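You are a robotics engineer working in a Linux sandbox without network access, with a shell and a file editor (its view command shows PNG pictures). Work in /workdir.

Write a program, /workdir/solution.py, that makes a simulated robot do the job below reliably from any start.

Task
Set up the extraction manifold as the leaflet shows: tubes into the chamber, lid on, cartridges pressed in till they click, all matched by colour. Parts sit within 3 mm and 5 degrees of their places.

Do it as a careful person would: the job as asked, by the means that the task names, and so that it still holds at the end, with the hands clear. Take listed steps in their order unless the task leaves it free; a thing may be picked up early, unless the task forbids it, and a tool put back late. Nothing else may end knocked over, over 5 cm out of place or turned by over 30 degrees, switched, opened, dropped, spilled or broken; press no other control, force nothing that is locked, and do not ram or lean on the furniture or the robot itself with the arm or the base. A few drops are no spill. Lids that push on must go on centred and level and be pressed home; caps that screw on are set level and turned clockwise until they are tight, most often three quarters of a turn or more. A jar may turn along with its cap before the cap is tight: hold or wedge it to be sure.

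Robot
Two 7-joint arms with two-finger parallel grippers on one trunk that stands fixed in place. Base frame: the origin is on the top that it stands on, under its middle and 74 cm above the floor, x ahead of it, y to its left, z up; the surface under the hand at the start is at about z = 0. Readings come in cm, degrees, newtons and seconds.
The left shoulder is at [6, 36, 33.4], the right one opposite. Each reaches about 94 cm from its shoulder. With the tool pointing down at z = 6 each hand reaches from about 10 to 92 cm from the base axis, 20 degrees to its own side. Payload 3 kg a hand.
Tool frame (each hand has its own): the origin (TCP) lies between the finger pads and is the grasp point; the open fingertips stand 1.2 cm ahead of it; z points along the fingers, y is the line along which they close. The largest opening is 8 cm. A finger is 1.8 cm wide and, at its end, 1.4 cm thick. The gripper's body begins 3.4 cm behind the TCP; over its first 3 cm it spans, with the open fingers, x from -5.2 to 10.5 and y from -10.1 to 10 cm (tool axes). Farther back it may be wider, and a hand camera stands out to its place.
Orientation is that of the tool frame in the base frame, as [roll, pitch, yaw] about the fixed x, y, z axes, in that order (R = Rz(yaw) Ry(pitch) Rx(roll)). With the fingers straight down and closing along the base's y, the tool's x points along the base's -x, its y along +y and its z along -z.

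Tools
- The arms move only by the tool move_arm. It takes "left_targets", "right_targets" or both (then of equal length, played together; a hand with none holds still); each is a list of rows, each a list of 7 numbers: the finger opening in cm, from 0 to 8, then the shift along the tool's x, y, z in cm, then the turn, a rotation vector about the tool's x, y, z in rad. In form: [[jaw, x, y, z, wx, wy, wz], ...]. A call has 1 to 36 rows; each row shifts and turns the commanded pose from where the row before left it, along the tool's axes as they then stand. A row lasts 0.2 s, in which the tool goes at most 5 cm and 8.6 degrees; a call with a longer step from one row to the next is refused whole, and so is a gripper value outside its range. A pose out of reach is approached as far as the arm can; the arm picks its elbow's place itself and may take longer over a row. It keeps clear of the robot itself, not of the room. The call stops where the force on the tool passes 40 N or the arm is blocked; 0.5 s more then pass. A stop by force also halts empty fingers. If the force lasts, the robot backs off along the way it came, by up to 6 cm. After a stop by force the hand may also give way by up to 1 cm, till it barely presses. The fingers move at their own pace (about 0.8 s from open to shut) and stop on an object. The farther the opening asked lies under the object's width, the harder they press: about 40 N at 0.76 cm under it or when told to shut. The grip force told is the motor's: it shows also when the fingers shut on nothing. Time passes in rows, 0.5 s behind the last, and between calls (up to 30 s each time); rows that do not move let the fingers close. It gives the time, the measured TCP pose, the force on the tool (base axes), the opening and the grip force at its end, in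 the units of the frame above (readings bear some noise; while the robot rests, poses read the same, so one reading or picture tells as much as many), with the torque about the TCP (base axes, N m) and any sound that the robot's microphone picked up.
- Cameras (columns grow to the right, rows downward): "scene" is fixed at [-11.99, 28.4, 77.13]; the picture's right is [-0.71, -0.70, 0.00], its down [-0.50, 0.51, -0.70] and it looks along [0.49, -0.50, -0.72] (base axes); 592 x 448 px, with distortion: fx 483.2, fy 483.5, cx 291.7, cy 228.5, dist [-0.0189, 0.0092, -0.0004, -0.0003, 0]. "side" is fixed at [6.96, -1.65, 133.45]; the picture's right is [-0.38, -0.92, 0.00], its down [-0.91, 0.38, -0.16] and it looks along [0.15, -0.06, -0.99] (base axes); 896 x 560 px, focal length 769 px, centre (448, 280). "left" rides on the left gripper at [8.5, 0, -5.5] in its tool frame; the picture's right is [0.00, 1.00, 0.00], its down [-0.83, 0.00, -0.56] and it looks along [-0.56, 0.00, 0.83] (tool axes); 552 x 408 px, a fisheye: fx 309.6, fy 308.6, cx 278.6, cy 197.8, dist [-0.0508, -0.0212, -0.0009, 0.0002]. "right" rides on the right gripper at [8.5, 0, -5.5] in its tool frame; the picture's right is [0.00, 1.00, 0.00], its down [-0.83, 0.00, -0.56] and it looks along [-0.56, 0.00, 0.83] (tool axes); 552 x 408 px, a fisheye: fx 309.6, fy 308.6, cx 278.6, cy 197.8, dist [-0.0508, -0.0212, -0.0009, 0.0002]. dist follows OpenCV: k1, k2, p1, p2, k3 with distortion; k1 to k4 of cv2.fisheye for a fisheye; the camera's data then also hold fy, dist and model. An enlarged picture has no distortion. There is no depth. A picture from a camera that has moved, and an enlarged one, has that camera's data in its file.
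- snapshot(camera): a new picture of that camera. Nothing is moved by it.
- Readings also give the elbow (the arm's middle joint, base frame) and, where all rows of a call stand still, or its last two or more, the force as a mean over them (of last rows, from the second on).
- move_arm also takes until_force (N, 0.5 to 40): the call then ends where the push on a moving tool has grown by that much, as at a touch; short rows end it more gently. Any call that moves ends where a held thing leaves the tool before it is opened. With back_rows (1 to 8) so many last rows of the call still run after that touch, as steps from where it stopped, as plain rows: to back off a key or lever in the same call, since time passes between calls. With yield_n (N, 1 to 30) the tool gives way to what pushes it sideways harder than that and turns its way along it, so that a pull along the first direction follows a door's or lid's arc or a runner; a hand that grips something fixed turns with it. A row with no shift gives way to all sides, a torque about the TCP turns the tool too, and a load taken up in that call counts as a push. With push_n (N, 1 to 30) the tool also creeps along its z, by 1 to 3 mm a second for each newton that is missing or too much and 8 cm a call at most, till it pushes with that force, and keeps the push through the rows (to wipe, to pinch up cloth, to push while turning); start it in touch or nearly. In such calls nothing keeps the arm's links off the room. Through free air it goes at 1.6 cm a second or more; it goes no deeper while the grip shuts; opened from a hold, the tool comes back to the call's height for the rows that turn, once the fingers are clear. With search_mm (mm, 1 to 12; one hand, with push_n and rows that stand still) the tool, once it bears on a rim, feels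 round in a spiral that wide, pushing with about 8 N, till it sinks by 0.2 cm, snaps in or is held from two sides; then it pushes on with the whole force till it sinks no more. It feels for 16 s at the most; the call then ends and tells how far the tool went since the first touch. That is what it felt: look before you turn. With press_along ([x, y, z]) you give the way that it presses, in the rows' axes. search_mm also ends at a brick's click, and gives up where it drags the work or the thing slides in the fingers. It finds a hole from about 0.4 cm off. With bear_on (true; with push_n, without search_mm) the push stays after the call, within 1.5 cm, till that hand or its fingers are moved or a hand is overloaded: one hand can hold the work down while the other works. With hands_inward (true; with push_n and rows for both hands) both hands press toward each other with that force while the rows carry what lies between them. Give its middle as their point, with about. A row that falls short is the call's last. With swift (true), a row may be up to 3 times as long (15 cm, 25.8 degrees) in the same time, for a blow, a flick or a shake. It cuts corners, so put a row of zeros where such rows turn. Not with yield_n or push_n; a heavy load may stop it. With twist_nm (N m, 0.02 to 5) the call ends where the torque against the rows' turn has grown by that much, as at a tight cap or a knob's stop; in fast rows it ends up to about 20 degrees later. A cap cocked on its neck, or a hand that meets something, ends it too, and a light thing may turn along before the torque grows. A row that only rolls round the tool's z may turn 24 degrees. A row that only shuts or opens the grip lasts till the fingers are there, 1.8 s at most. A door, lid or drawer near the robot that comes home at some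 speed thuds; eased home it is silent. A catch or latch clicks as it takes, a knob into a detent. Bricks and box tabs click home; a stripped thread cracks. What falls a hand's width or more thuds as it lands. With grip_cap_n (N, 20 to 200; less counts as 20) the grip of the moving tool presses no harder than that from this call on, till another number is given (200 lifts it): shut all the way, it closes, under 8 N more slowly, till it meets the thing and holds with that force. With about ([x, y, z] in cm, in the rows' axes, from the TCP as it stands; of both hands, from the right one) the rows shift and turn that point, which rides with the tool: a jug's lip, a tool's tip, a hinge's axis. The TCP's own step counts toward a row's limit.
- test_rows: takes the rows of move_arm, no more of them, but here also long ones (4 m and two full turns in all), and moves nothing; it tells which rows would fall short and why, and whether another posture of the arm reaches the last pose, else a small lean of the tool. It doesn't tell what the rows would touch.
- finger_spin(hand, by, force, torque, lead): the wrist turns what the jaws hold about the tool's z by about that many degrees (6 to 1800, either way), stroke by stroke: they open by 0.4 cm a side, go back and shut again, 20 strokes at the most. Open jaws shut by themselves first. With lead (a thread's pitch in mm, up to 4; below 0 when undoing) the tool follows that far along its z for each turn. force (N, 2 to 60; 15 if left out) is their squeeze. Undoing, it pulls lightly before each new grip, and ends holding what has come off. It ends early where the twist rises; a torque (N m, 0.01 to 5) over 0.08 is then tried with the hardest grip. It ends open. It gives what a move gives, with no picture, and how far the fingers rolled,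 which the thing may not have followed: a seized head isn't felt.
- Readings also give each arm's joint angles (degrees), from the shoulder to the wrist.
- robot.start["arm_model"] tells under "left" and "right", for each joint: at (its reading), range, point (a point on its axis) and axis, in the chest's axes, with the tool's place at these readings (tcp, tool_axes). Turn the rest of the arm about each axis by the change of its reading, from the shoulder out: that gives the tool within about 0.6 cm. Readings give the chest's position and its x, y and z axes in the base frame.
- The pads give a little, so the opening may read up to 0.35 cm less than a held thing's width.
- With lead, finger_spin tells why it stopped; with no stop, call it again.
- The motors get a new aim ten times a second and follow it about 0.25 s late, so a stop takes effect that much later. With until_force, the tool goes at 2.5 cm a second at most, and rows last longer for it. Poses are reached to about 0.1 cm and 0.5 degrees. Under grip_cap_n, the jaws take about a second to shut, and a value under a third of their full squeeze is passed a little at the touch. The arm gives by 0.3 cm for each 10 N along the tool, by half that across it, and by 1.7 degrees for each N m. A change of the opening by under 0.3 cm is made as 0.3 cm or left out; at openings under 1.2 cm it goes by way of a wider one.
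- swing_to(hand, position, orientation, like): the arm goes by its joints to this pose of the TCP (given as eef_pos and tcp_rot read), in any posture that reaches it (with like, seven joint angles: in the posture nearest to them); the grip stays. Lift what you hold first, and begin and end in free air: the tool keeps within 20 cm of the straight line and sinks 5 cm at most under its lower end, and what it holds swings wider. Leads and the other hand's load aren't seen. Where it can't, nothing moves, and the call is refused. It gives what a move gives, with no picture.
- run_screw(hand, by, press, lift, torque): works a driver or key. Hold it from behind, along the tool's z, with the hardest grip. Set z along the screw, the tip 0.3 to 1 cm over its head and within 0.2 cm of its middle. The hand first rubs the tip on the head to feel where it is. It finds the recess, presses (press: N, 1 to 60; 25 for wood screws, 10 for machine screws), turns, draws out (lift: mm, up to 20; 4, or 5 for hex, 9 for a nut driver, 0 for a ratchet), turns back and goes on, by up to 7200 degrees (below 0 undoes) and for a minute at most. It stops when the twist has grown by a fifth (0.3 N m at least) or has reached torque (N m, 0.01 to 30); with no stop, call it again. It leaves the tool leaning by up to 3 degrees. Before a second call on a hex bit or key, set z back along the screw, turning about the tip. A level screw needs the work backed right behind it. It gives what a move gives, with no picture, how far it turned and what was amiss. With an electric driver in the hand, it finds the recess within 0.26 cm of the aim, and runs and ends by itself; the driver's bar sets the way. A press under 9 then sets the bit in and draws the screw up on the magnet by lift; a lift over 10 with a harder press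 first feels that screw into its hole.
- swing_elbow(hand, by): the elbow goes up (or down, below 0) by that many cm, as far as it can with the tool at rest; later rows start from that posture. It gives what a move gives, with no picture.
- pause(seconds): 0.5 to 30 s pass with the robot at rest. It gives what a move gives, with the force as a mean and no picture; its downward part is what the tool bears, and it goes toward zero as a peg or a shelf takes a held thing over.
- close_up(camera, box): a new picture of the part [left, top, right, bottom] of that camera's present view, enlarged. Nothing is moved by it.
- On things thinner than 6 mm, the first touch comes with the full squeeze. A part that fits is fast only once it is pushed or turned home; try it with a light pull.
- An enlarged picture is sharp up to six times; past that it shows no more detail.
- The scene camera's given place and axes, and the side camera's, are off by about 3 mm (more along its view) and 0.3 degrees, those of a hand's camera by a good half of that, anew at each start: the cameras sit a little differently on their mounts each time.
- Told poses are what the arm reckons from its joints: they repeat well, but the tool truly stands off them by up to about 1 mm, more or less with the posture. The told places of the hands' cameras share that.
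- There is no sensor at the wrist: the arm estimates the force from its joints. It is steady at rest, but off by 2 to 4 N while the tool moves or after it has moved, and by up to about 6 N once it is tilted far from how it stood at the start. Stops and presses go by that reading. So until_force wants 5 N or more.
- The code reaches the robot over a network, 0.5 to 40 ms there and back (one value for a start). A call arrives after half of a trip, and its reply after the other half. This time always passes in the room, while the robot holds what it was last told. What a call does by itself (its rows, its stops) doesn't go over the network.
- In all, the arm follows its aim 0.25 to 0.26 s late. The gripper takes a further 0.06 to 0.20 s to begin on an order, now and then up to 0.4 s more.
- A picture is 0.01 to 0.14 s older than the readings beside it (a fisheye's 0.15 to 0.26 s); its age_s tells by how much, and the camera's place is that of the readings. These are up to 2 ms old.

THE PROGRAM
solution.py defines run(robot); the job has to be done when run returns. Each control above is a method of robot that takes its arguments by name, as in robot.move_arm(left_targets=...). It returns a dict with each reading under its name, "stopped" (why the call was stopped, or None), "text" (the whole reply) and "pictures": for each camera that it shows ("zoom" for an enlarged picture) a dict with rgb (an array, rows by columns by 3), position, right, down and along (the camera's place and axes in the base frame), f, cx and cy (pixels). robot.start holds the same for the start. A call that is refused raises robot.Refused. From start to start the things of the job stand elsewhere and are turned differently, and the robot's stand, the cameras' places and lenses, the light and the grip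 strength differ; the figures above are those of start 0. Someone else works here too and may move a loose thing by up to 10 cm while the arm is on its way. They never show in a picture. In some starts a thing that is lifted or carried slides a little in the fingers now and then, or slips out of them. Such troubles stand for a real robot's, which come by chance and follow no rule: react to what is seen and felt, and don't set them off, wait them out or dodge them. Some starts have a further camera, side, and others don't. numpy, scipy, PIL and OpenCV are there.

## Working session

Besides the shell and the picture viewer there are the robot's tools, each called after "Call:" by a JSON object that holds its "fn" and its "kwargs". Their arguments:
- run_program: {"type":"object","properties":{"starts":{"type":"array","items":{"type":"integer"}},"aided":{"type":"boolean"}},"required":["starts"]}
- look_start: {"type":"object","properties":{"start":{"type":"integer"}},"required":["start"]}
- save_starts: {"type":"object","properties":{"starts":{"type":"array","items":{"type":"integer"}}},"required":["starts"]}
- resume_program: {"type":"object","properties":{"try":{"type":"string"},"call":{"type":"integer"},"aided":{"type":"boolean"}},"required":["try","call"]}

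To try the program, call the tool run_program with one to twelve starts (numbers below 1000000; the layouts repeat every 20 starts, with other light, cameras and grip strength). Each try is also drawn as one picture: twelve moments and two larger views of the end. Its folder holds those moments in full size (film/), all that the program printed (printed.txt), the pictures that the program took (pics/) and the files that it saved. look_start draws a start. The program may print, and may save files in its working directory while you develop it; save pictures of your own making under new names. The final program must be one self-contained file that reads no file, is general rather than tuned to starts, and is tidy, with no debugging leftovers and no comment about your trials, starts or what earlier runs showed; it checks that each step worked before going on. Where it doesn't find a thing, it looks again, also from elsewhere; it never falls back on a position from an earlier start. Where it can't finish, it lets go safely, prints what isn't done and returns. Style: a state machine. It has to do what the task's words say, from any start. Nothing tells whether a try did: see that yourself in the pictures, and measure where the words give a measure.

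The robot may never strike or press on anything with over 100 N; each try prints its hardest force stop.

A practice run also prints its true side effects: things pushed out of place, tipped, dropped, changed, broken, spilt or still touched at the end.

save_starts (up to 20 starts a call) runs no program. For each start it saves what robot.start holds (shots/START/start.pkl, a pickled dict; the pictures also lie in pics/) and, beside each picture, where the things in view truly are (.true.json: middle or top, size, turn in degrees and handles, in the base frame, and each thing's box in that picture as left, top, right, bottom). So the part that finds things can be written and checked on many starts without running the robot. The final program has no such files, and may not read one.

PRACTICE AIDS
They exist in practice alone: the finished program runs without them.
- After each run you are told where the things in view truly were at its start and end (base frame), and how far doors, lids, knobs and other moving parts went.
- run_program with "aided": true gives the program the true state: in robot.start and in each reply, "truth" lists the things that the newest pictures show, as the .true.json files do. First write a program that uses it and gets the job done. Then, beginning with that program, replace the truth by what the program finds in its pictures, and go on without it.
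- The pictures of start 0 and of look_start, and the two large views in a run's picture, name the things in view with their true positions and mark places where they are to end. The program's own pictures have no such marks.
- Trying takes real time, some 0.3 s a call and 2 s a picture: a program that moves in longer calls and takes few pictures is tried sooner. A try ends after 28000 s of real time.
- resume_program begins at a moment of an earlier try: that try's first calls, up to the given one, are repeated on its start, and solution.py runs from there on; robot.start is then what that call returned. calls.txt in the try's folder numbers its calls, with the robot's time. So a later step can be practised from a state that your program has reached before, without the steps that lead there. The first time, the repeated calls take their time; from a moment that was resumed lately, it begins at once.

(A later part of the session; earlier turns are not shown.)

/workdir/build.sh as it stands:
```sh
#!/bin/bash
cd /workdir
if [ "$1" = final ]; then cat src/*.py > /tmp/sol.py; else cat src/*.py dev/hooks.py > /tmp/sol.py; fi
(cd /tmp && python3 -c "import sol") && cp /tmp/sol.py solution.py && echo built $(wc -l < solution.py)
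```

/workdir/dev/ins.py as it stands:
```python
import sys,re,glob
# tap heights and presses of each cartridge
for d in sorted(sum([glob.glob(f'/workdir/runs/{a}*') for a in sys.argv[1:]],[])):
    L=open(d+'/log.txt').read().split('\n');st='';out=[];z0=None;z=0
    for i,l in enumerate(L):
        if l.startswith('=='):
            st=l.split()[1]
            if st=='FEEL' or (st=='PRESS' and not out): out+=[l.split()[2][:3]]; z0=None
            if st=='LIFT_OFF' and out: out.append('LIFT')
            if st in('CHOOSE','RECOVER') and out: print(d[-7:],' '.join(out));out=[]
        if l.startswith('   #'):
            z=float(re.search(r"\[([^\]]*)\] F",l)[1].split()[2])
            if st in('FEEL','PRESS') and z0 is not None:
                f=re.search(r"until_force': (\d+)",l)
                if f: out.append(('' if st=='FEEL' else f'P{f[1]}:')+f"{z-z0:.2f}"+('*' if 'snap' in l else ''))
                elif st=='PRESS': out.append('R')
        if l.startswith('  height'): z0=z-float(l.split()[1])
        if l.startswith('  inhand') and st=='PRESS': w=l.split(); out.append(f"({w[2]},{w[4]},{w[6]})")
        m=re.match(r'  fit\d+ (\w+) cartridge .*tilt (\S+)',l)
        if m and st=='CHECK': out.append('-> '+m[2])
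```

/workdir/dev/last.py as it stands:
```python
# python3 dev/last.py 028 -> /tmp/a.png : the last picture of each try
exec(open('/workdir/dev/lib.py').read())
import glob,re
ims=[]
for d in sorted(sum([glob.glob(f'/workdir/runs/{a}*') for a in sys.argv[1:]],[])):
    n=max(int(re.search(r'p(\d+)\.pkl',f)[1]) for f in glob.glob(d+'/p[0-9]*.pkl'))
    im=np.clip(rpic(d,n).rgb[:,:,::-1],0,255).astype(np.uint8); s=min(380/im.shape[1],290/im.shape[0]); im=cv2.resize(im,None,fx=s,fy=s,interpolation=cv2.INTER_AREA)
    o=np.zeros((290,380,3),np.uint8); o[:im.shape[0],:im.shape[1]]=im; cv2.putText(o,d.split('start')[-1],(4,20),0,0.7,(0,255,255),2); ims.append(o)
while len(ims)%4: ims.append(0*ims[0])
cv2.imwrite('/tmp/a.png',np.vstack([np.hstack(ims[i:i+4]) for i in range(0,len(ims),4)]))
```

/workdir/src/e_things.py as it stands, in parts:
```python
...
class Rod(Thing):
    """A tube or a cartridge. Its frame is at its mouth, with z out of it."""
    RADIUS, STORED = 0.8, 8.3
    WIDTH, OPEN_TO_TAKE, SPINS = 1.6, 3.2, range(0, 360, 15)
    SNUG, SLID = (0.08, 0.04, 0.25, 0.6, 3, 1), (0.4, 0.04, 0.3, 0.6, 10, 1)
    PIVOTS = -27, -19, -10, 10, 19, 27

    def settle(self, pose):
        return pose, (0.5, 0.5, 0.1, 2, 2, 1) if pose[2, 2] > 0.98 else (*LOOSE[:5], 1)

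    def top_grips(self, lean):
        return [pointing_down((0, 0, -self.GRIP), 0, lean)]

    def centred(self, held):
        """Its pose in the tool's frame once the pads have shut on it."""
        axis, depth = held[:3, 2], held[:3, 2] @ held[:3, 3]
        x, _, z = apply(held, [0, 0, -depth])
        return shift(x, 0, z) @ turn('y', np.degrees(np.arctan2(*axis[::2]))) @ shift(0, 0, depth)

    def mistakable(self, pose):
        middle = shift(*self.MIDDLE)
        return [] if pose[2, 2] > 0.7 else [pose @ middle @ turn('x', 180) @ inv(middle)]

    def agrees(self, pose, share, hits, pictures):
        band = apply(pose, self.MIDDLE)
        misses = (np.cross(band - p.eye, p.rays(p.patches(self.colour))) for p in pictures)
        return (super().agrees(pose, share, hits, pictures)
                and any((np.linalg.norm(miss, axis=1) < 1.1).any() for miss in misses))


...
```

```bash
cd /workdir && for s in 3 6; do echo $s; grep -E "^== (INSPECT|FETCH)|grip_cap_n': 20}|TROUBLE|  pick|cartridge p\[.*," runs/029_start$s/log.txt | awk '/^== INSPECT/{f=1;next} /  fit/{if(f){print; f=0}; next} /^== FETCH/{print p; next} /  pick/{p=$0;next} {print}' | sed -e 's/cartridge//' -e 's/|z.*|yaw/ yaw/' | cut -c1-150; done
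```

```text
3
  fit2 red  p[37, 40] share 0.89 hits 140 moved 0.24/0.7 [28.08 -29.28 1.73 yaw 165.5] ERR [-0.09  0.02 -0.12] tilt 86.1/86
  pick red  left tilt 83 depth 3.8 open 6.6 regrip True [31.76 -30.21 2.16 yaw -69.2]
   #47 t88 l  n1 {'grip_cap_n': 20} [ 31.71 -30.2    2.2 ] F [0.0, -0.6, -0.5] w 1.41   
  fit12 red  p[61, 64] share 0.07 hits 11 moved 0.46/5.6 [36.56 -24.62 1.23 yaw 118.1] ERR [0.42 1.09 0.11] tilt 86.6/88
  pick red  right tilt 102 depth 1.7 open 4.8 regrip True [36.67 -27.36 1.57 yaw -18.1]
   #71 t146 r  n1 {'grip_cap_n': 20} [ 36.6  -27.47   1.57] F [-0.1, -0.6, -1.3] w 1.89   
  fit36 blue  p[84, 87] share 0.89 hits 135 moved 0.29/0.6 [33.01 -8.41 0.89 yaw 0.1] ERR [-0.04  0.02 -0.1 ] tilt 88.5/88
  pick blue  left tilt -103 depth 2.6 open 6.6 regrip True [30.41 -8.39 1.54 yaw 54.4]
   #94 t192 l  n1 {'grip_cap_n': 20} [30.43 -8.42  1.55] F [-0.4, -1.0, 1.3] w 1.87   
  fit50 blue  p[109, 112] share 0.14 hits 27 moved 0.39/10.6 [35.95 -5.59 1.35 yaw -91.3] ERR [ 0.06  1.33 -0.19] tilt 79.9/88
  pick blue  left tilt 71 depth 1.7 open 4.8 regrip True [35.84 -8.57 1.66 yaw -56.7]
   #122 t272 l  n1 {'grip_cap_n': 20} [35.86 -8.59  1.72] F [0.1, 0.3, 0.1] w 1.39   
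  fit80 blue  p[134, 137] share 0.82 hits 159 moved 0.69/2.8 [36.05 -7.07 0.91 yaw 93.2] ERR [-0.   -0.02 -0.17] tilt 87.1/88
  pick blue  left tilt -87 depth 1.0 open 3.6 regrip True [36.03 -8.07 1.67 yaw 109.2]
   #144 t312 l  n1 {'grip_cap_n': 20} [36.08 -8.08  1.62] F [-0.1, -0.7, 1.6] w 1.89   
  fit89 red  p[158, 161] share 0.21 hits 33 moved 0.27/4.3 [34.55 -28.15 1.14 yaw 179.6] ERR [-0.71  0.21 -0.03] tilt 85.8/88
  pick red  right tilt -103 depth 1.0 open 3.6 regrip True [36.27 -28.05 1.60 yaw -168.8]
   #168 t368 r  n1 {'grip_cap_n': 20} [ 36.32 -28.07   1.68] F [0.1, 2.5, -1.6] w 1.87   
6
  fit2 yellow  p[38, 41] share 0.86 hits 152 moved 0.24/0.5 [32.67 -31.68 1.87 yaw -111.6] ERR [-0.09 -0.06 -0.06] tilt 78.4/80
  pick yellow  right tilt -100 depth 3.7 open 6.6 regrip True [34.48 -28.43 1.91 yaw -174.2]
   #48 t90 r  n1 {'grip_cap_n': 20} [ 34.51 -28.5    1.86] F [-0.3, 1.1, 0.3] w 1.4   
  fit16 yellow  p[60, 63] share 0.89 hits 137 moved 0.59/2.8 [36.31 -27.19 1.01 yaw -58.2] ERR [-0.08  0.04 -0.07] tilt 87.2/88
  pick yellow  right tilt -116 depth 1.7 open 4.8 regrip True [37.16 -28.67 1.62 yaw 159.7]
   #70 t128 r  n1 {'grip_cap_n': 20} [ 37.15 -28.72   1.59] F [0.6, 0.9, 1.1] w 1.91   
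  fit33 yellow  p[82, 85] share 0.26 hits 42 moved 0.56/4.9 [36.05 -27.22 0.94 yaw -35.7] ERR [-1.65  0.71 -0.05] tilt 88.6/88
  pick yellow  right tilt -132 depth 1.0 open 3.6 regrip True [38.53 -28.38 1.63 yaw 174.3]
   #92 t175 r  n1 {'grip_cap_n': 20} [ 38.54 -28.4    1.57] F [1.7, 0.9, 1.2] w 1.87   
  fit61 red  p[107, 110] share 0.82 hits 159 moved 0.07/1.5 [29.89 -34.12 1.88 yaw 133.7] ERR [ 0.02 -0.04 -0.05] tilt 78.5/80
  pick red  left tilt -60 depth 3.6 open 4.8 regrip True [32.25 -36.88 1.92 yaw 90.6]
   #117 t224 l  n1 {'grip_cap_n': 20} [ 32.19 -36.84   1.9 ] F [1.2, -0.9, 1.7] w 1.52   
  fit72 red  p[130, 133] share 0.83 hits 163 moved 0.68/3.3 [35.58 43.74 0.98 yaw -87.0] ERR [-0.03 -0.   -0.12] tilt 86.9/88
  pick red  left tilt 71 depth 1.7 open 4.8 regrip True [35.57 42.04 1.66 yaw -130.1]
   #140 t276 l  n1 {'grip_cap_n': 20} [35.59 42.1   1.71] F [0.4, -1.6, 1.7] w 1.87   
  fit83 red  p[152, 155] share 0.14 hits 22 moved 0.33/3.6 [36.33 43.87 1.04 yaw 86.2] ERR [-0.25  1.42  0.  ] tilt 87.8/88
  pick red  left tilt -73 depth 1.0 open 3.6 regrip True [36.09 41.51 1.57 yaw 76.2]
   #162 t319 l  n1 {'grip_cap_n': 20} [36.18 41.48  1.67] F [0.5, -1.6, 0.7] w 1.87   
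  fit111 green  p[176, 179] share 0.88 hits 123 moved 0.29/2.1 [30.40 -19.72 2.28 yaw 168.4] ERR [-0.08  0.05  0.1 ] tilt 76.1/77
  pick green  right tilt -120 depth 4.2 open 3.6 regrip True [34.32 -21.17 1.88 yaw 179.7]
   #186 t364 r  n1 {'grip_cap_n': 20} [ 34.31 -21.24   1.88] F [-0.6, 1.1, 1.6] w 1.44   
  fit123 green  p[198, 201] share 0.89 hits 159 moved 0.35/2.6 [38.08 -32.69 0.97 yaw -61.2] ERR [-0.06  0.07 -0.1 ] tilt 87.3/88
  pick green  right tilt 71 depth 1.7 open 4.8 regrip True [38.95 -34.15 1.62 yaw -99.3]
   #208 t404 r  n1 {'grip_cap_n': 20} [ 38.93 -34.14   1.49] F [-0.9, 1.4, 1.1] w 1.87   
  fit133 green  p[220, 223] share 0.21 hits 39 moved 0.52/11.8 [40.58 -34.70 1.39 yaw 62.0] ERR [ 0.38  1.28 -0.11] tilt 80.5/88
  pick green  right tilt 86 depth 1.0 open 3.6 regrip True [39.70 -36.76 1.75 yaw -91.7]
   #230 t448 r  n1 {'grip_cap_n': 20} [ 39.72 -36.8    1.7 ] F [0.3, 0.7, -0.3] w 1.87   
```

```bash
cd /workdir && awk 'length > 100 {print FILENAME": "FNR": "length}' src/*.py; ./build.sh && tail -5 solution.py
```

```text
built 1976
def _hrehearse(self, *poses):
    r = self.robot.test_rows(**{self.hand + '_targets': self.rows(poses, 3.0)[:36]}); _D['calls'] += 1
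    if 'fall short' in r['text']:
        _log('  REHEARSE', r['text'][:400]); raise OutOfReach(self, poses[-1])
Arm.rehearse = _hrehearse
```

Call:
{"fn": "run_program", "kwargs": {"starts": [108,109,110,111,112,113,114,115,116,117,118,119], "aided": false}}

```text
start 108: the program ran to its end; ended at 714 s after 447 calls; force stops 0; side effects: none; picture: runs/030_start108/film.png
truly, at the start (base frame, cm): manifold chamber middle [32.2, 3.8, 4.8], turned 162.0 degrees; collection tube middle [34.4, 29.9, 4.6], turned -116.0 degrees; collection tube middle [32.5, 25.9, 4.6], turned -116.0 degrees; collection tube middle [30.6, 22.0, 4.6], turned -116.0 degrees; collection tube middle [28.7, 18.0, 4.6], turned -116.0 degrees; manifold lid middle [28.1, -20.5, 2.6], turned -86.0 degrees; extraction cartridge middle [34.4, -13.4, 4.7], turned -86.0 degrees; extraction cartridge middle [34.7, -17.8, 4.7], turned -86.0 degrees; extraction cartridge middle [35.0, -22.2, 4.7], turned -86.0 degrees; extraction cartridge middle [35.4, -26.6, 4.7], turned -86.0 degrees; manifold leaflet middle [58.0, -2.3, 13.3], turned -97.0 degrees; label tape roll middle [64.0, 54.0, 1.0], turned -90.0 degrees; lens wipe box middle [64.0, -46.0, 3.5], turned -97.0 degrees; collection tube holder middle [31.5, 24.0, 1.7], turned -116.0 degrees; cartridge holder middle [29.7, -20.4, 1.0], turned -86.0 degrees
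truly, at the end (base frame, cm): manifold chamber middle [32.2, 3.8, 4.8], turned 162.0 degrees; collection tube middle [31.9, 3.9, 4.8], turned -89.0 degrees; collection tube middle [39.6, 1.4, 4.8], turned -149.0 degrees; collection tube middle [28.2, 5.0, 4.8], turned -132.0 degrees; collection tube middle [35.8, 2.7, 4.8], turned -89.0 degrees; manifold lid middle [33.8, 3.3, 10.8], turned 162.0 degrees; extraction cartridge middle [28.1, 5.1, 15.4], turned -90.0 degrees; extraction cartridge middle [31.9, 3.9, 15.4], turned -85.0 degrees; extraction cartridge middle [35.7, 2.7, 15.4], turned -145.0 degrees; extraction cartridge middle [39.6, 1.5, 15.4], turned -58.0 degrees
The manifold is set up.

start 109: the program ran to its end; ended at 733 s after 456 calls; force stops 0; side effects: none; picture: runs/030_start109/film.png
truly, at the start (base frame, cm): manifold chamber middle [29.7, -5.2, 4.8], turned -23.0 degrees; collection tube middle [32.3, 23.0, 4.6], turned -118.0 degrees; collection tube middle [30.2, 19.1, 4.6], turned -118.0 degrees; collection tube middle [28.1, 15.2, 4.6], turned -118.0 degrees; collection tube middle [26.1, 11.4, 4.6], turned -118.0 degrees; manifold lid middle [23.3, -28.8, 2.6], turned -72.0 degrees; extraction cartridge middle [27.8, -20.5, 4.7], turned -72.0 degrees; extraction cartridge middle [29.9, -22.3, 1.6], turned 88.0 degrees; extraction cartridge middle [30.5, -28.8, 4.7], turned -72.0 degrees; extraction cartridge middle [31.9, -33.0, 4.7], turned -72.0 degrees; manifold leaflet middle [54.7, -13.6, 13.3], turned -94.0 degrees; collection tube holder middle [29.2, 17.2, 1.7], turned -118.0 degrees; lens wipe box middle [59.0, -56.0, 3.5], turned -97.0 degrees
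truly, at the end (base frame, cm): manifold chamber middle [29.7, -5.2, 4.8], turned -23.0 degrees; collection tube middle [29.9, -5.3, 4.8], turned -66.0 degrees; collection tube middle [22.5, -2.2, 4.8], turned -141.0 degrees; collection tube middle [33.6, -6.9, 4.8], turned -156.0 degrees; collection tube middle [26.2, -3.8, 4.8], turned -111.0 degrees; manifold lid middle [28.1, -4.5, 10.8], turned -23.0 degrees; extraction cartridge middle [33.6, -6.8, 15.4], turned 30.0 degrees; extraction cartridge middle [29.9, -5.3, 15.4], turned -31.0 degrees; extraction cartridge middle [26.2, -3.7, 15.4], turned 30.0 degrees; extraction cartridge middle [22.5, -2.1, 15.4], turned -46.0 degrees
The manifold is set up.

start 110: the program ran to its end; ended at 708 s after 441 calls; force stops 0; side effects: none; picture: runs/030_start110/film.png
truly, at the start (base frame, cm): manifold chamber middle [34.3, -4.5, 4.8], turned 88.0 degrees; collection tube middle [29.3, 28.8, 4.6], turned -54.0 degrees; collection tube middle [31.9, 25.2, 4.6], turned -54.0 degrees; collection tube middle [34.5, 21.7, 4.6], turned -54.0 degrees; collection tube middle [37.0, 18.1, 4.6], turned -54.0 degrees; manifold lid middle [27.6, -29.9, 2.6], turned -89.0 degrees; extraction cartridge middle [34.3, -23.2, 4.7], turned -89.0 degrees; extraction cartridge middle [35.9, -29.6, 1.5], turned -66.0 degrees; extraction cartridge middle [34.4, -32.0, 4.7], turned -89.0 degrees; extraction cartridge middle [34.5, -36.4, 4.7], turned -89.0 degrees; manifold leaflet middle [59.9, -9.7, 13.3], turned -98.0 degrees; cartridge holder middle [29.2, -29.9, 1.0], turned -89.0 degrees; label tape roll middle [64.0, 44.0, 1.0], turned -90.0 degrees; collection tube holder middle [33.2, 23.4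, 1.7], turned -54.0 degrees; lens wipe box middle [64.0, -56.0, 3.5], turned -97.0 degrees
truly, at the end (base frame, cm): manifold chamber middle [34.4, -4.5, 4.8], turned 88.0 degrees; collection tube middle [34.4, -4.3, 4.8], turned 4.0 degrees; collection tube middle [34.0, -12.2, 4.8], turned 35.0 degrees; collection tube middle [34.6, -0.2, 4.8], turned -56.0 degrees; collection tube middle [34.2, -8.3, 4.8], turned -41.0 degrees; manifold lid middle [34.2, -6.2, 10.8], turned 88.0 degrees; extraction cartridge middle [34.5, -0.2, 15.4], turned -40.0 degrees; extraction cartridge middle [34.3, -4.2, 15.4], turned -115.0 degrees; extraction cartridge middle [34.1, -8.2, 15.4], turned -41.0 degrees; extraction cartridge middle [34.0, -12.2, 15.4], turned -92.0 degrees
The manifold is set up.

start 111: the program ran to its end; ended at 632 s after 395 calls; force stops 0; side effects: none; picture: runs/030_start111/film.png
truly, at the start (base frame, cm): manifold chamber middle [22.5, -8.8, 4.8], turned -160.0 degrees; collection tube middle [23.4, 17.9, 4.6], turned -94.0 degrees; collection tube middle [23.2, 13.5, 4.6], turned -94.0 degrees; collection tube middle [22.9, 9.2, 4.6], turned -94.0 degrees; collection tube middle [22.6, 4.8, 4.6], turned -94.0 degrees; manifold lid middle [24.9, -37.9, 2.6], turned -99.0 degrees; extraction cartridge middle [32.7, -32.5, 4.7], turned -99.0 degrees; extraction cartridge middle [32.0, -36.8, 4.7], turned -99.0 degrees; extraction cartridge middle [31.3, -41.1, 4.7], turned -99.0 degrees; extraction cartridge middle [30.6, -45.5, 4.7], turned -99.0 degrees; manifold leaflet middle [57.7, -16.1, 13.3], turned -90.0 degrees; lens wipe box middle [59.0, -61.0, 3.5], turned -97.0 degrees; cartridge holder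 middle [26.5, -38.1, 1.0], turned -99.0 degrees
truly, at the end (base frame, cm): manifold chamber middle [22.5, -8.8, 4.8], turned -160.0 degrees; collection tube middle [22.2, -8.9, 4.8], turned -88.0 degrees; collection tube middle [29.8, -6.1, 4.8], turned -147.0 degrees; collection tube middle [18.5, -10.2, 4.8], turned -14.0 degrees; collection tube middle [26.0, -7.5, 4.8], turned -89.0 degrees; manifold lid middle [24.1, -8.2, 10.8], turned -160.0 degrees; extraction cartridge middle [18.5, -10.3, 15.4], turned -77.0 degrees; extraction cartridge middle [22.2, -8.9, 15.4], turned -62.0 degrees; extraction cartridge middle [26.0, -7.5, 15.4], turned -108.0 degrees; extraction cartridge middle [29.7, -6.1, 15.4], turned -106.0 degrees
The manifold is set up.

start 112: the program ran to its end; ended at 656 s after 410 calls; force stops 0; side effects: none; picture: runs/030_start112/film.png
truly, at the start (base frame, cm): manifold chamber middle [27.9, -0.1, 4.8], turned 50.0 degrees; collection tube middle [27.7, 32.8, 4.6], turned -113.0 degrees; collection tube middle [26.0, 28.8, 4.6], turned -113.0 degrees; collection tube middle [24.2, 24.7, 4.6], turned -113.0 degrees; collection tube middle [22.5, 20.7, 4.6], turned -113.0 degrees; manifold lid middle [23.7, -25.6, 2.6], turned -95.0 degrees; extraction cartridge middle [31.0, -19.5, 4.7], turned -95.0 degrees; extraction cartridge middle [30.6, -23.9, 4.7], turned -95.0 degrees; extraction cartridge middle [30.3, -28.3, 4.7], turned -95.0 degrees; extraction cartridge middle [36.2, -35.1, 0.9], turned 160.0 degrees; lens wipe box middle [59.0, -51.0, 3.5], turned -97.0 degrees; manifold leaflet middle [54.5, -2.8, 13.3], turned -98.0 degrees
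truly, at the end (base frame, cm): manifold chamber middle [27.9, -0.1, 4.8], turned 50.0 degrees; collection tube middle [28.0, 0.1, 4.8], turned -153.0 degrees; collection tube middle [22.8, -6.0, 4.8], turned -92.0 degrees; collection tube middle [30.6, 3.2, 4.8], turned -169.0 degrees; collection tube middle [25.5, -2.9, 4.8], turned -93.0 degrees; manifold lid middle [26.7, -1.4, 10.8], turned 50.0 degrees; extraction cartridge middle [30.6, 3.1, 15.4], turned -78.0 degrees; extraction cartridge middle [28.0, 0.1, 15.4], turned -99.0 degrees; extraction cartridge middle [25.4, -3.0, 15.4], turned -78.0 degrees; extraction cartridge middle [22.8, -6.1, 15.4], turned 162.0 degrees
The manifold is set up.

start 113: the program ran to its end; ended at 680 s after 439 calls; force stops 0; side effects: none; picture: runs/030_start113/film.png
truly, at the start (base frame, cm): manifold chamber middle [30.9, 5.1, 4.8], turned -138.0 degrees; collection tube middle [24.4, 37.1, 4.6], turned -68.0 degrees; collection tube middle [26.0, 33.0, 4.6], turned -68.0 degrees; collection tube middle [27.6, 28.9, 4.6], turned -68.0 degrees; collection tube middle [29.2, 24.9, 4.6], turned -68.0 degrees; manifold lid middle [22.7, -19.7, 2.6], turned -101.0 degrees; extraction cartridge middle [30.6, -14.5, 4.7], turned -101.0 degrees; extraction cartridge middle [29.8, -18.8, 4.7], turned -101.0 degrees; extraction cartridge middle [28.9, -23.1, 4.7], turned -101.0 degrees; extraction cartridge middle [28.1, -27.5, 4.7], turned -101.0 degrees; manifold leaflet middle [55.5, 10.3, 13.3], turned -93.0 degrees; label tape roll middle [59.0, 54.0, 1.0], turned -90.0 degrees; collection tube holder middle [26.8, 31.0, 1.7], turned -68.0 degrees; lens wipe box middle [59.0, -46.0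, 3.5], turned -97.0 degrees
truly, at the end (base frame, cm): manifold chamber middle [30.9, 5.1, 4.8], turned -138.0 degrees; collection tube middle [30.7, 4.9, 4.8], turned -71.0 degrees; collection tube middle [36.6, 10.3, 4.8], turned 20.0 degrees; collection tube middle [27.7, 2.2, 4.8], turned -101.0 degrees; collection tube middle [33.6, 7.6, 4.8], turned -41.0 degrees; manifold lid middle [32.1, 6.3, 10.8], turned -138.0 degrees; extraction cartridge middle [27.7, 2.2, 15.4], turned -85.0 degrees; extraction cartridge middle [30.7, 4.9, 15.4], turned -36.0 degrees; extraction cartridge middle [33.6, 7.6, 15.4], turned 5.0 degrees; extraction cartridge middle [36.6, 10.3, 15.4], turned -121.0 degrees
The manifold is set up.

start 114: the program ran to its end; ended at 608 s after 374 calls; force stops 0; side effects: none; picture: runs/030_start114/film.png
truly, at the start (base frame, cm): manifold chamber middle [27.9, -3.2, 4.8], turned 162.0 degrees; collection tube middle [32.8, 31.4, 4.6], turned -123.0 degrees; collection tube middle [30.5, 27.7, 4.6], turned -123.0 degrees; collection tube middle [28.1, 24.0, 4.6], turned -123.0 degrees; collection tube middle [25.7, 20.3, 4.6], turned -123.0 degrees; manifold lid middle [22.2, -24.6, 2.6], turned -85.0 degrees; extraction cartridge middle [28.4, -17.5, 4.7], turned -85.0 degrees; extraction cartridge middle [28.8, -21.9, 4.7], turned -85.0 degrees; extraction cartridge middle [29.1, -26.3, 4.7], turned -85.0 degrees; extraction cartridge middle [29.5, -30.6, 4.7], turned -85.0 degrees; manifold leaflet middle [55.8, -2.7, 13.3], turned -90.0 degrees; cartridge holder middle [23.8, -24.5, 1.0], turned -85.0 degrees; lens wipe box middle [59.0, -51.0, 3.5], turned -97.0 degrees; label tape roll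 middle [59.0, 49.0, 1.0], turned -90.0 degrees; collection tube holder middle [29.3, 25.8, 1.7], turned -123.0 degrees
truly, at the end (base frame, cm): manifold chamber middle [27.9, -3.2, 4.8], turned 162.0 degrees; collection tube middle [27.7, -3.1, 4.8], turned -95.0 degrees; collection tube middle [35.3, -5.6, 4.8], turned -142.0 degrees; collection tube middle [23.9, -1.8, 4.8], turned -155.0 degrees; collection tube middle [31.5, -4.3, 4.8], turned -95.0 degrees; manifold lid middle [29.6, -3.7, 10.8], turned 162.0 degrees; extraction cartridge middle [23.9, -1.9, 15.4], turned -91.0 degrees; extraction cartridge middle [27.7, -3.1, 15.4], turned -52.0 degrees; extraction cartridge middle [31.5, -4.4, 15.4], turned -86.0 degrees; extraction cartridge middle [35.3, -5.6, 15.4], turned -49.0 degrees
The manifold is set up.

start 115: the program ran to its end; ended at 1045 s after 595 calls; force stops 0; side effects: none; picture: runs/030_start115/film.png
truly, at the start (base frame, cm): manifold chamber middle [24.7, 8.0, 4.8], turned -97.0 degrees; collection tube middle [26.8, 40.3, 4.6], turned -108.0 degrees; collection tube middle [25.4, 36.1, 4.6], turned -108.0 degrees; collection tube middle [24.0, 32.0, 4.6], turned -108.0 degrees; collection tube middle [22.6, 27.8, 4.6], turned -108.0 degrees; manifold lid middle [22.7, -15.5, 2.6], turned -89.0 degrees; extraction cartridge middle [29.4, -8.8, 4.7], turned -89.0 degrees; extraction cartridge middle [29.5, -13.2, 4.7], turned -89.0 degrees; extraction cartridge middle [30.5, -19.3, 1.6], turned -46.0 degrees; extraction cartridge middle [29.5, -27.2, 1.2], turned -118.0 degrees; manifold leaflet middle [49.4, -1.5, 13.3], turned -85.0 degrees; label tape roll middle [59.0, 59.0, 1.0], turned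 -90.0 degrees; collection tube holder middle [24.7, 34.1, 1.7], turned -108.0 degrees; cartridge holder middle [24.3, -15.4, 1.0], turned -89.0 degrees
truly, at the end (base frame, cm): manifold chamber middle [24.7, 8.0, 4.8], turned -97.0 degrees; collection tube middle [24.7, 7.7, 4.8], turned -173.0 degrees; collection tube middle [25.7, 15.7, 4.8], turned -173.0 degrees; collection tube middle [24.2, 3.7, 4.8], turned 135.0 degrees; collection tube middle [25.2, 11.7, 4.8], turned -84.0 degrees; manifold lid middle [25.0, 9.7, 10.8], turned -97.0 degrees; extraction cartridge middle [24.3, 3.7, 15.4], turned -149.0 degrees; extraction cartridge middle [24.8, 7.6, 15.4], turned -175.0 degrees; extraction cartridge middle [25.2, 11.7, 15.4], turned 61.0 degrees; extraction cartridge middle [25.7, 15.6, 15.4], turned 94.0 degrees
fetch: the green cartridge slipped out of the fingers
choose: the green cartridge cannot be reached
The manifold is set up.

start 116: the program ran to its end; ended at 834 s after 480 calls; force stops 0; side effects: none; picture: runs/030_start116/film.png
truly, at the start (base frame, cm): manifold chamber middle [24.0, -3.1, 4.8], turned 171.0 degrees; collection tube middle [27.5, 29.1, 4.6], turned -109.0 degrees; collection tube middle [26.0, 24.9, 4.6], turned -109.0 degrees; collection tube middle [24.6, 20.8, 4.6], turned -109.0 degrees; collection tube middle [23.1, 16.6, 4.6], turned -109.0 degrees; manifold lid middle [23.1, -30.6, 2.6], turned 82.0 degrees; extraction cartridge middle [30.5, -25.0, 1.6], turned 162.0 degrees; extraction cartridge middle [31.3, -30.9, 4.7], turned -97.0 degrees; extraction cartridge middle [30.7, -35.2, 4.7], turned -97.0 degrees; extraction cartridge middle [30.2, -39.6, 4.7], turned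 -97.0 degrees; manifold leaflet middle [53.9, -2.7, 13.3], turned -93.0 degrees; lens wipe box middle [59.0, -56.0, 3.5], turned -97.0 degrees; label tape roll middle [59.0, 44.0, 1.0], turned -90.0 degrees; cartridge holder middle [25.9, -32.4, 1.0], turned -97.0 degrees
truly, at the end (base frame, cm): manifold chamber middle [24.0, -3.2, 4.8], turned 171.0 degrees; collection tube middle [23.7, -3.2, 4.8], turned -87.0 degrees; collection tube middle [31.6, -4.3, 4.8], turned -148.0 degrees; collection tube middle [19.8, -2.5, 4.8], turned 63.0 degrees; collection tube middle [27.7, -3.8, 4.8], turned -87.0 degrees; manifold lid middle [25.6, -3.3, 10.8], turned 171.0 degrees; extraction cartridge middle [19.7, -2.5, 15.4], turned -39.0 degrees; extraction cartridge middle [23.7, -3.1, 15.4], turned -91.0 degrees; extraction cartridge middle [27.6, -3.7, 15.4], turned -76.0 degrees; extraction cartridge middle [31.6, -4.3, 15.4], turned -152.0 degrees
align: the chamber is not where it was
align: the chamber is not where it was
The manifold is set up.

start 117: the program ran to its end; ended at 753 s after 459 calls; force stops 0; side effects: none; picture: runs/030_start117/film.png
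truly, at the start (base frame, cm): manifold chamber middle [30.7, -2.7, 4.8], turned 21.0 degrees; collection tube middle [28.0, 29.0, 4.6], turned -67.0 degrees; collection tube middle [29.7, 25.0, 4.6], turned -67.0 degrees; collection tube middle [31.5, 20.9, 4.6], turned -67.0 degrees; collection tube middle [33.2, 16.9, 4.6], turned -67.0 degrees; manifold lid middle [27.2, -27.5, 2.6], turned -87.0 degrees; extraction cartridge middle [33.6, -20.5, 4.7], turned -87.0 degrees; extraction cartridge middle [33.8, -24.9, 4.7], turned -87.0 degrees; extraction cartridge middle [34.1, -29.3, 4.7], turned -87.0 degrees; extraction cartridge middle [34.7, -37.3, 1.6], turned -103.0 degrees; manifold leaflet middle [60.0, 3.4, 13.3], turned -85.0 degrees; collection tube holder middle [30.6, 23.0, 1.7], turned -67.0 degrees; lens wipe box middle [64.0, -56.0, 3.5], turned -97.0 degrees; label tape roll middle [64.0, 44.0, 1.0], turned -90.0 degrees
truly, at the end (base frame, cm): manifold chamber middle [30.7, -2.7, 4.8], turned 21.0 degrees; collection tube middle [30.9, -2.6, 4.8], turned -60.0 degrees; collection tube middle [23.4, -5.5, 4.8], turned -18.0 degrees; collection tube middle [34.7, -1.2, 4.8], turned -120.0 degrees; collection tube middle [27.2, -4.1, 4.8], turned -59.0 degrees; manifold lid middle [29.0, -3.4, 10.8], turned 21.0 degrees; extraction cartridge middle [34.6, -1.2, 15.4], turned -76.0 degrees; extraction cartridge middle [30.9, -2.6, 15.4], turned -128.0 degrees; extraction cartridge middle [27.2, -4.1, 15.4], turned -86.0 degrees; extraction cartridge middle [23.4, -5.5, 15.4], turned 124.0 degrees
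fetch: the green cartridge slipped out of the fingers
The manifold is set up.

start 118: the program ran to its end; ended at 963 s after 546 calls; force stops 0; side effects: none; picture: runs/030_start118/film.png
truly, at the start (base frame, cm): manifold chamber middle [26.1, 0.6, 4.8], turned 86.0 degrees; collection tube middle [28.0, 34.1, 4.6], turned -83.0 degrees; collection tube middle [28.6, 29.7, 4.6], turned -83.0 degrees; collection tube middle [29.1, 25.4, 4.6], turned -83.0 degrees; collection tube middle [29.7, 21.0, 4.6], turned -83.0 degrees; manifold lid middle [25.1, -26.3, 2.6], turned -84.0 degrees; extraction cartridge middle [32.2, -16.6, 1.6], turned 54.0 degrees; extraction cartridge middle [33.0, -20.4, 1.5], turned 108.0 degrees; extraction cartridge middle [32.1, -27.8, 4.7], turned -84.0 degrees; extraction cartridge middle [33.5, -37.8, 0.9], turned -65.0 degrees; manifold leaflet middle [52.4, -4.0, 13.3], turned -91.0 degrees; label tape roll middle [59.0, 49.0, 1.0], turned -90.0 degrees; lens wipe box middle [59.0, -51.0, 3.5], turned -97.0 degrees; collection tube holder middle [28.8, 27.6, 1.7], turned -83.0 degrees
truly, at the end (base frame, cm): manifold chamber middle [26.2, 0.6, 4.8], turned 86.0 degrees; collection tube middle [26.2, 0.9, 4.8], turned -53.0 degrees; collection tube middle [25.6, -7.2, 4.8], turned -14.0 degrees; collection tube middle [26.5, 4.8, 4.8], turned 123.0 degrees; collection tube middle [25.9, -3.1, 4.8], turned -117.0 degrees; manifold lid middle [26.0, -1.1, 10.8], turned 86.0 degrees; extraction cartridge middle [26.5, 4.9, 15.4], turned 153.0 degrees; extraction cartridge middle [26.2, 0.9, 15.4], turned 102.0 degrees; extraction cartridge middle [25.9, -3.1, 15.4], turned -85.0 degrees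; extraction cartridge middle [25.7, -7.1, 15.4], turned -64.0 degrees
The manifold is set up.

start 119: the program ran to its end; ended at 742 s after 439 calls; force stops 0; side effects: none; picture: runs/030_start119/film.png
truly, at the start (base frame, cm): manifold chamber middle [27.6, 4.5, 4.8], turned -32.0 degrees; collection tube middle [27.0, 38.5, 4.6], turned -94.0 degrees; collection tube middle [26.7, 34.1, 4.6], turned -94.0 degrees; collection tube middle [26.4, 29.7, 4.6], turned -94.0 degrees; collection tube middle [26.1, 25.3, 4.6], turned -94.0 degrees; manifold lid middle [22.6, -19.6, 2.6], turned -95.0 degrees; extraction cartridge middle [31.7, -8.1, 0.9], turned 97.0 degrees; extraction cartridge middle [29.6, -18.1, 4.7], turned -95.0 degrees; extraction cartridge middle [29.2, -22.5, 4.7], turned -95.0 degrees; extraction cartridge middle [29.7, -29.3, 1.6], turned -7.0 degrees; manifold leaflet middle [54.7, 5.0, 13.3], turned -91.0 degrees; collection tube holder middle [26.6, 31.9, 1.7], turned -94.0 degrees; label tape roll middle [59.0, 54.0, 1.0], turned -90.0 degrees; lens wipe box middle [59.0, -46.0, 3.5], turned -97.0 degrees
truly, at the end (base frame, cm): manifold chamber middle [27.6, 4.5, 4.8], turned -32.0 degrees; collection tube middle [27.9, 4.4, 4.8], turned -77.0 degrees; collection tube middle [21.0, 8.5, 4.8], turned -79.0 degrees; collection tube middle [31.3, 2.3, 4.8], turned -66.0 degrees; collection tube middle [24.5, 6.5, 4.8], turned -110.0 degrees; manifold lid middle [26.1, 5.5, 10.8], turned -32.0 degrees; extraction cartridge middle [31.3, 2.4, 15.4], turned -19.0 degrees; extraction cartridge middle [27.8, 4.5, 15.4], turned -166.0 degrees; extraction cartridge middle [24.4, 6.6, 15.4], turned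 -99.0 degrees; extraction cartridge middle [21.0, 8.6, 15.4], turned -144.0 degrees
The manifold is set up.
```

```bash
cd /workdir && export OMP_NUM_THREADS=1 && python3 dev/sum.py 030_start115 030_start116 030_start117 | cut -c1-330; python3 dev/sum.py 030 | grep -E "^##|LIFT|STOP|TROUBLE" | cut -c1-200; python3 dev/last.py 030; python3 dev/ins.py 030 | awk '{n=0; for(i=3;i<=NF;i++) if($i ~ /^[0-9]\.[0-9]+$/) n++; if(n>5 || /P36/ || !/\*/) print}' | cut -c1-220
```

```text
## 030_start115
PREPARE SURVEY 
 yt#34: i (r t0 d0.4 o3.2) f a n g c 
 bt#71: i (r t0 d0.4 o3.2) f a n g c 
 gt#111: i (r t0 d0.4 o3.2) f a n g c 
 rt#145: i (r t0 d0.4 o3.2) f a n g c 
 l#181: i (l t0 d-4.0 o6.6) f a n g c 
 bc#218: i (l t0 d1.4 o3.2) f a F P h0.53 P snap P g c 
 gc#275: i (l t-10 d1.4 o3.2) f [STOP L407] 
   L408 !! TROUBLE fetch the green cartridge slipped out of the fingers
    RECOVER SURVEY 
 rc#319: i (l t75 d5.7 o2.8) f HAND_OVER a F P P snap P g c 
 yc#379: i (l t90 d5.9 o2.8) f HAND_OVER a F P LIFT_OFF a F P snap P g c 
   L722 !! TROUBLE choose the green cartridge cannot be reached
    RECOVER SURVEY 
 gc#512: i (l t105 d3.2 o2.3 R) f SET_DOWN 
 gc#535: i (l t90 d4.8 o2.8) f HAND_OVER a SWING F P snap P g c FINISH
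 low: SUR.pads=0.95/114@0 INS.tube=0.76/91@26 FET.tube=0.73/132@28 ALI.tube=0.68/35@22 ALI.cham=0.47/49@23 CHE.cham=0.7/303@24 CHE.tube=0.55/80@34 INS.lid=0.94/249@44 FET.lid=0.95/375@46 ALI.lid=0.89/110@50 CHE.lid=0.86/115@149 INS.cart=0.0/0@73 FET.cart=0.38/113@138 ALI.cart=0.69/53@115 PRE.cart=0.74/57@119 PRE.lid=0.92/107@62 
## 030_start116
PREPARE SURVEY [short L14 0.3/0] 
 yt#33: i (r t0 d0.4 o3.2) f a n g c 
 gt#71: i (r t0 d0.4 o3.2) f a n g c 
 rt#105: i (r t0 d0.4 o3.2) f a n g c 
 bt#138: i (r t0 d0.4 o3.2) f a 
   L194 !! TROUBLE align the chamber is not where it was
    RECOVER SWING SURVEY a 
   L229 !! TROUBLE align the chamber is not where it was
    RECOVER SURVEY a n g c 
 l#206: i (l t0 d-4.0 o6.6) f a n g c 
 gc#246: i (l t0 d1.4 o3.2) f a F P h0.36 snap P g c 
 rc#288: i (l t-10 d1.4 o3.2) f a F P h0.47 snap P g c 
 yc#336: i (l t0 d1.4 o3.2) f a F P h0.39 snap P g c 
 bc#390: i (l t-90 d1.2 o2.8 R) f SET_DOWN 
 bc#412: i [short L591 0.3/0] SWING (r t90 d4.8 o2.8) f HAND_OVER a [short L629 0.3/0] F P h0.53 P h0.35 snap P g c FINISH
 low: SUR.pads=0.97/117@0 INS.tube=0.55/66@31 FET.tube=0.57/103@33 ALI.tube=0.74/38@18 ALI.cham=0.36/44@37 CHE.cham=0.62/264@42 CHE.tube=0.54/79@21 INS.lid=0.93/246@44 FET.lid=0.93/369@46 ALI.lid=0.85/104@47 CHE.lid=0.9/142@84 INS.cart=0.4/81@96 FET.cart=0.41/121@103 ALI.cart=0.73/59@78 PRE.cart=0.73/58@114 PRE.lid=0.92/109@59 C
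## 030_start117
PREPARE SURVEY 
 yt#33: i [short L40 0.4/0] SWING (r t0 d0.4 o3.2) f a n g c 
 gt#71: i (r t0 d0.4 o3.2) f a n g c 
 bt#104: i (r t0 d0.4 o3.2) f a n g c 
 rt#140: i (r t0 d0.4 o3.2) f a n g c 
 l#174: i SWING (l t-10 d-4.1 o6.6) f a n g c 
 bc#212: i (l t0 d1.4 o3.2) f a F P snap P g c 
 yc#251: i (l t0 d1.4 o3.2) f a F P snap P g c 
 gc#296: i (l t-10 d1.4 o3.2) f [STOP L421] 
   L422 !! TROUBLE fetch the green cartridge slipped out of the fingers
    RECOVER SURVEY 
 gc#339: i (l t90 d4.8 o2.8) f HAND_OVER a F P snap P g c 
 rc#393: i (l t105 d5.0 o2.8) f HAND_OVER a F P h0.47 P snap P g c FINISH
 low: SUR.pads=0.96/115@0 INS.tube=0.67/80@13 FET.tube=0.68/123@15 ALI.tube=0.74/38@38 ALI.cham=0.54/77@39 CHE.cham=0.65/281@40 CHE.tube=0.59/86@21 INS.lid=0.93/250@42 FET.lid=0.94/374@44 ALI.lid=0.88/111@45 CHE.lid=0.85/113@119 INS.cart=0.0/0@83 FET.cart=0.43/128@89 ALI.cart=0.73/58@94 PRE.cart=0.76/59@57 PRE.lid=0.89/56@118 CH
## 030_start108
 yc#244: i (l t0 d1.4 o3.2) f a F P LIFT_OFF a F P LIFT_OFF a F P snap P g c 
## 030_start109
 bc#219: i (l t0 d1.4 o3.2) f a F P LIFT_OFF a F P P snap P g c 
## 030_start110
## 030_start111
## 030_start112
## 030_start113
 yc#268: i (l t0 d1.4 o3.2) f a F P P P LIFT_OFF a F P snap P g c 
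## 030_start114
## 030_start115
 gc#275: i (l t-10 d1.4 o3.2) f [STOP L407] 
   L408 !! TROUBLE fetch the green cartridge slipped out of the fingers
 yc#379: i (l t90 d5.9 o2.8) f HAND_OVER a F P LIFT_OFF a F P snap P g c 
   L722 !! TROUBLE choose the green cartridge cannot be reached
## 030_start116
   L194 !! TROUBLE align the chamber is not where it was
   L229 !! TROUBLE align the chamber is not where it was
## 030_start117
 gc#296: i (l t-10 d1.4 o3.2) f [STOP L421] 
   L422 !! TROUBLE fetch the green cartridge slipped out of the fingers
## 030_start118
 rt#137: i (r t0 d0.4 o3.2) f a n LIFT_OFF a n LIFT_OFF a n g c 
## 030_start119
tart108 yel 0.87 0.83 0.83 0.83 0.82 0.79 -0.04 (+0.29,-0.05,8.8) LIFT yel 0.80 0.81 0.81 0.82 0.81 0.81 0.82 0.82 0.80 0.80 0.82 0.79 0.81 0.80 0.78 0.77 0.73 -0.07 (+0.03,-0.05,2.5) LIFT yel 0.84 0.59 (+0.04,-0.04,3.3)
tart109 blu 0.84 0.80 0.76 0.77 0.77 0.76 -0.09 (+0.02,-0.06,6.8) LIFT blu 0.85 0.55 (+0.02,-0.09,6.3) P20:0.33 (+0.03,-0.11,5.8) P30:-0.01*
tart109 red 0.79 0.79 0.78 0.82 0.78 0.79 0.79 0.51 (-0.00,+0.08,1.8) P20:0.23 (+0.06,+0.07,5.0) P30:-0.16*
tart110 red 0.86 0.81 0.82 0.77 0.77 0.78 0.37 (+0.07,-0.11,0.9) P20:0.31 (+0.07,-0.11,0.8) P30:-0.10*
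tart111 yel 0.91 0.89 0.89 0.90 0.90 0.88 0.90 0.63 (-0.01,+0.04,4.0) P20:0.38 (-0.01,+0.04,4.0) R P30:-0.02*
tart113 blu 0.87 0.79 0.80 0.82 0.79 0.80 0.76 0.46 (+0.03,-0.11,3.4) R P20:-0.04*
tart113 yel 0.87 0.75 0.77 0.75 0.72 (+1.12,-0.04,6.5) P20:0.82 (+1.12,-0.09,5.6) P30:-0.33 (+1.04,-1.31,2.3) LIFT yel 0.83 0.58 (+1.06,-1.33,3.1) P20:-0.05*
tart113 red 0.89 0.85 0.88 0.87 0.90 0.85 0.87 0.67 (+0.59,+0.19,7.2) R P20:0.29 (+0.53,+0.22,6.9) P30:-0.10*
tart115 blu 0.89 0.77 0.83 0.81 0.85 0.82 0.79 0.79 0.42 (-0.03,-0.09,0.8) R P20:0.33 (-0.03,-0.09,0.9) P30:-0.10*
tart115 yel 0.87 0.93 0.91 0.92 0.91 0.91 0.88 0.93 0.92 0.91 0.91 0.89 0.90 0.91 0.90 0.90 0.87 0.88 0.04 (+0.30,+0.07,8.4) LIFT yel 0.79 0.36 (+0.08,+0.16,6.1) P20:-0.14*
tart116 yel 0.86 0.85 0.83 0.86 0.85 0.85 0.84 0.86 0.48 (+0.08,+0.09,2.3) R P20:-0.15*
tart118 yel 0.86 0.85 0.85 0.81 0.83 0.84 0.84 0.51 (-0.03,+0.04,2.2) P20:-0.07*
tart118 blu 0.85 0.83 0.83 0.84 0.85 0.84 0.80 0.85 0.85 0.84 0.81 0.83 0.82 0.81 0.91 0.91 0.57 (-0.02,+0.12,0.6) R P20:0.28 (-0.02,+0.11,0.5) P30:0.00*
```

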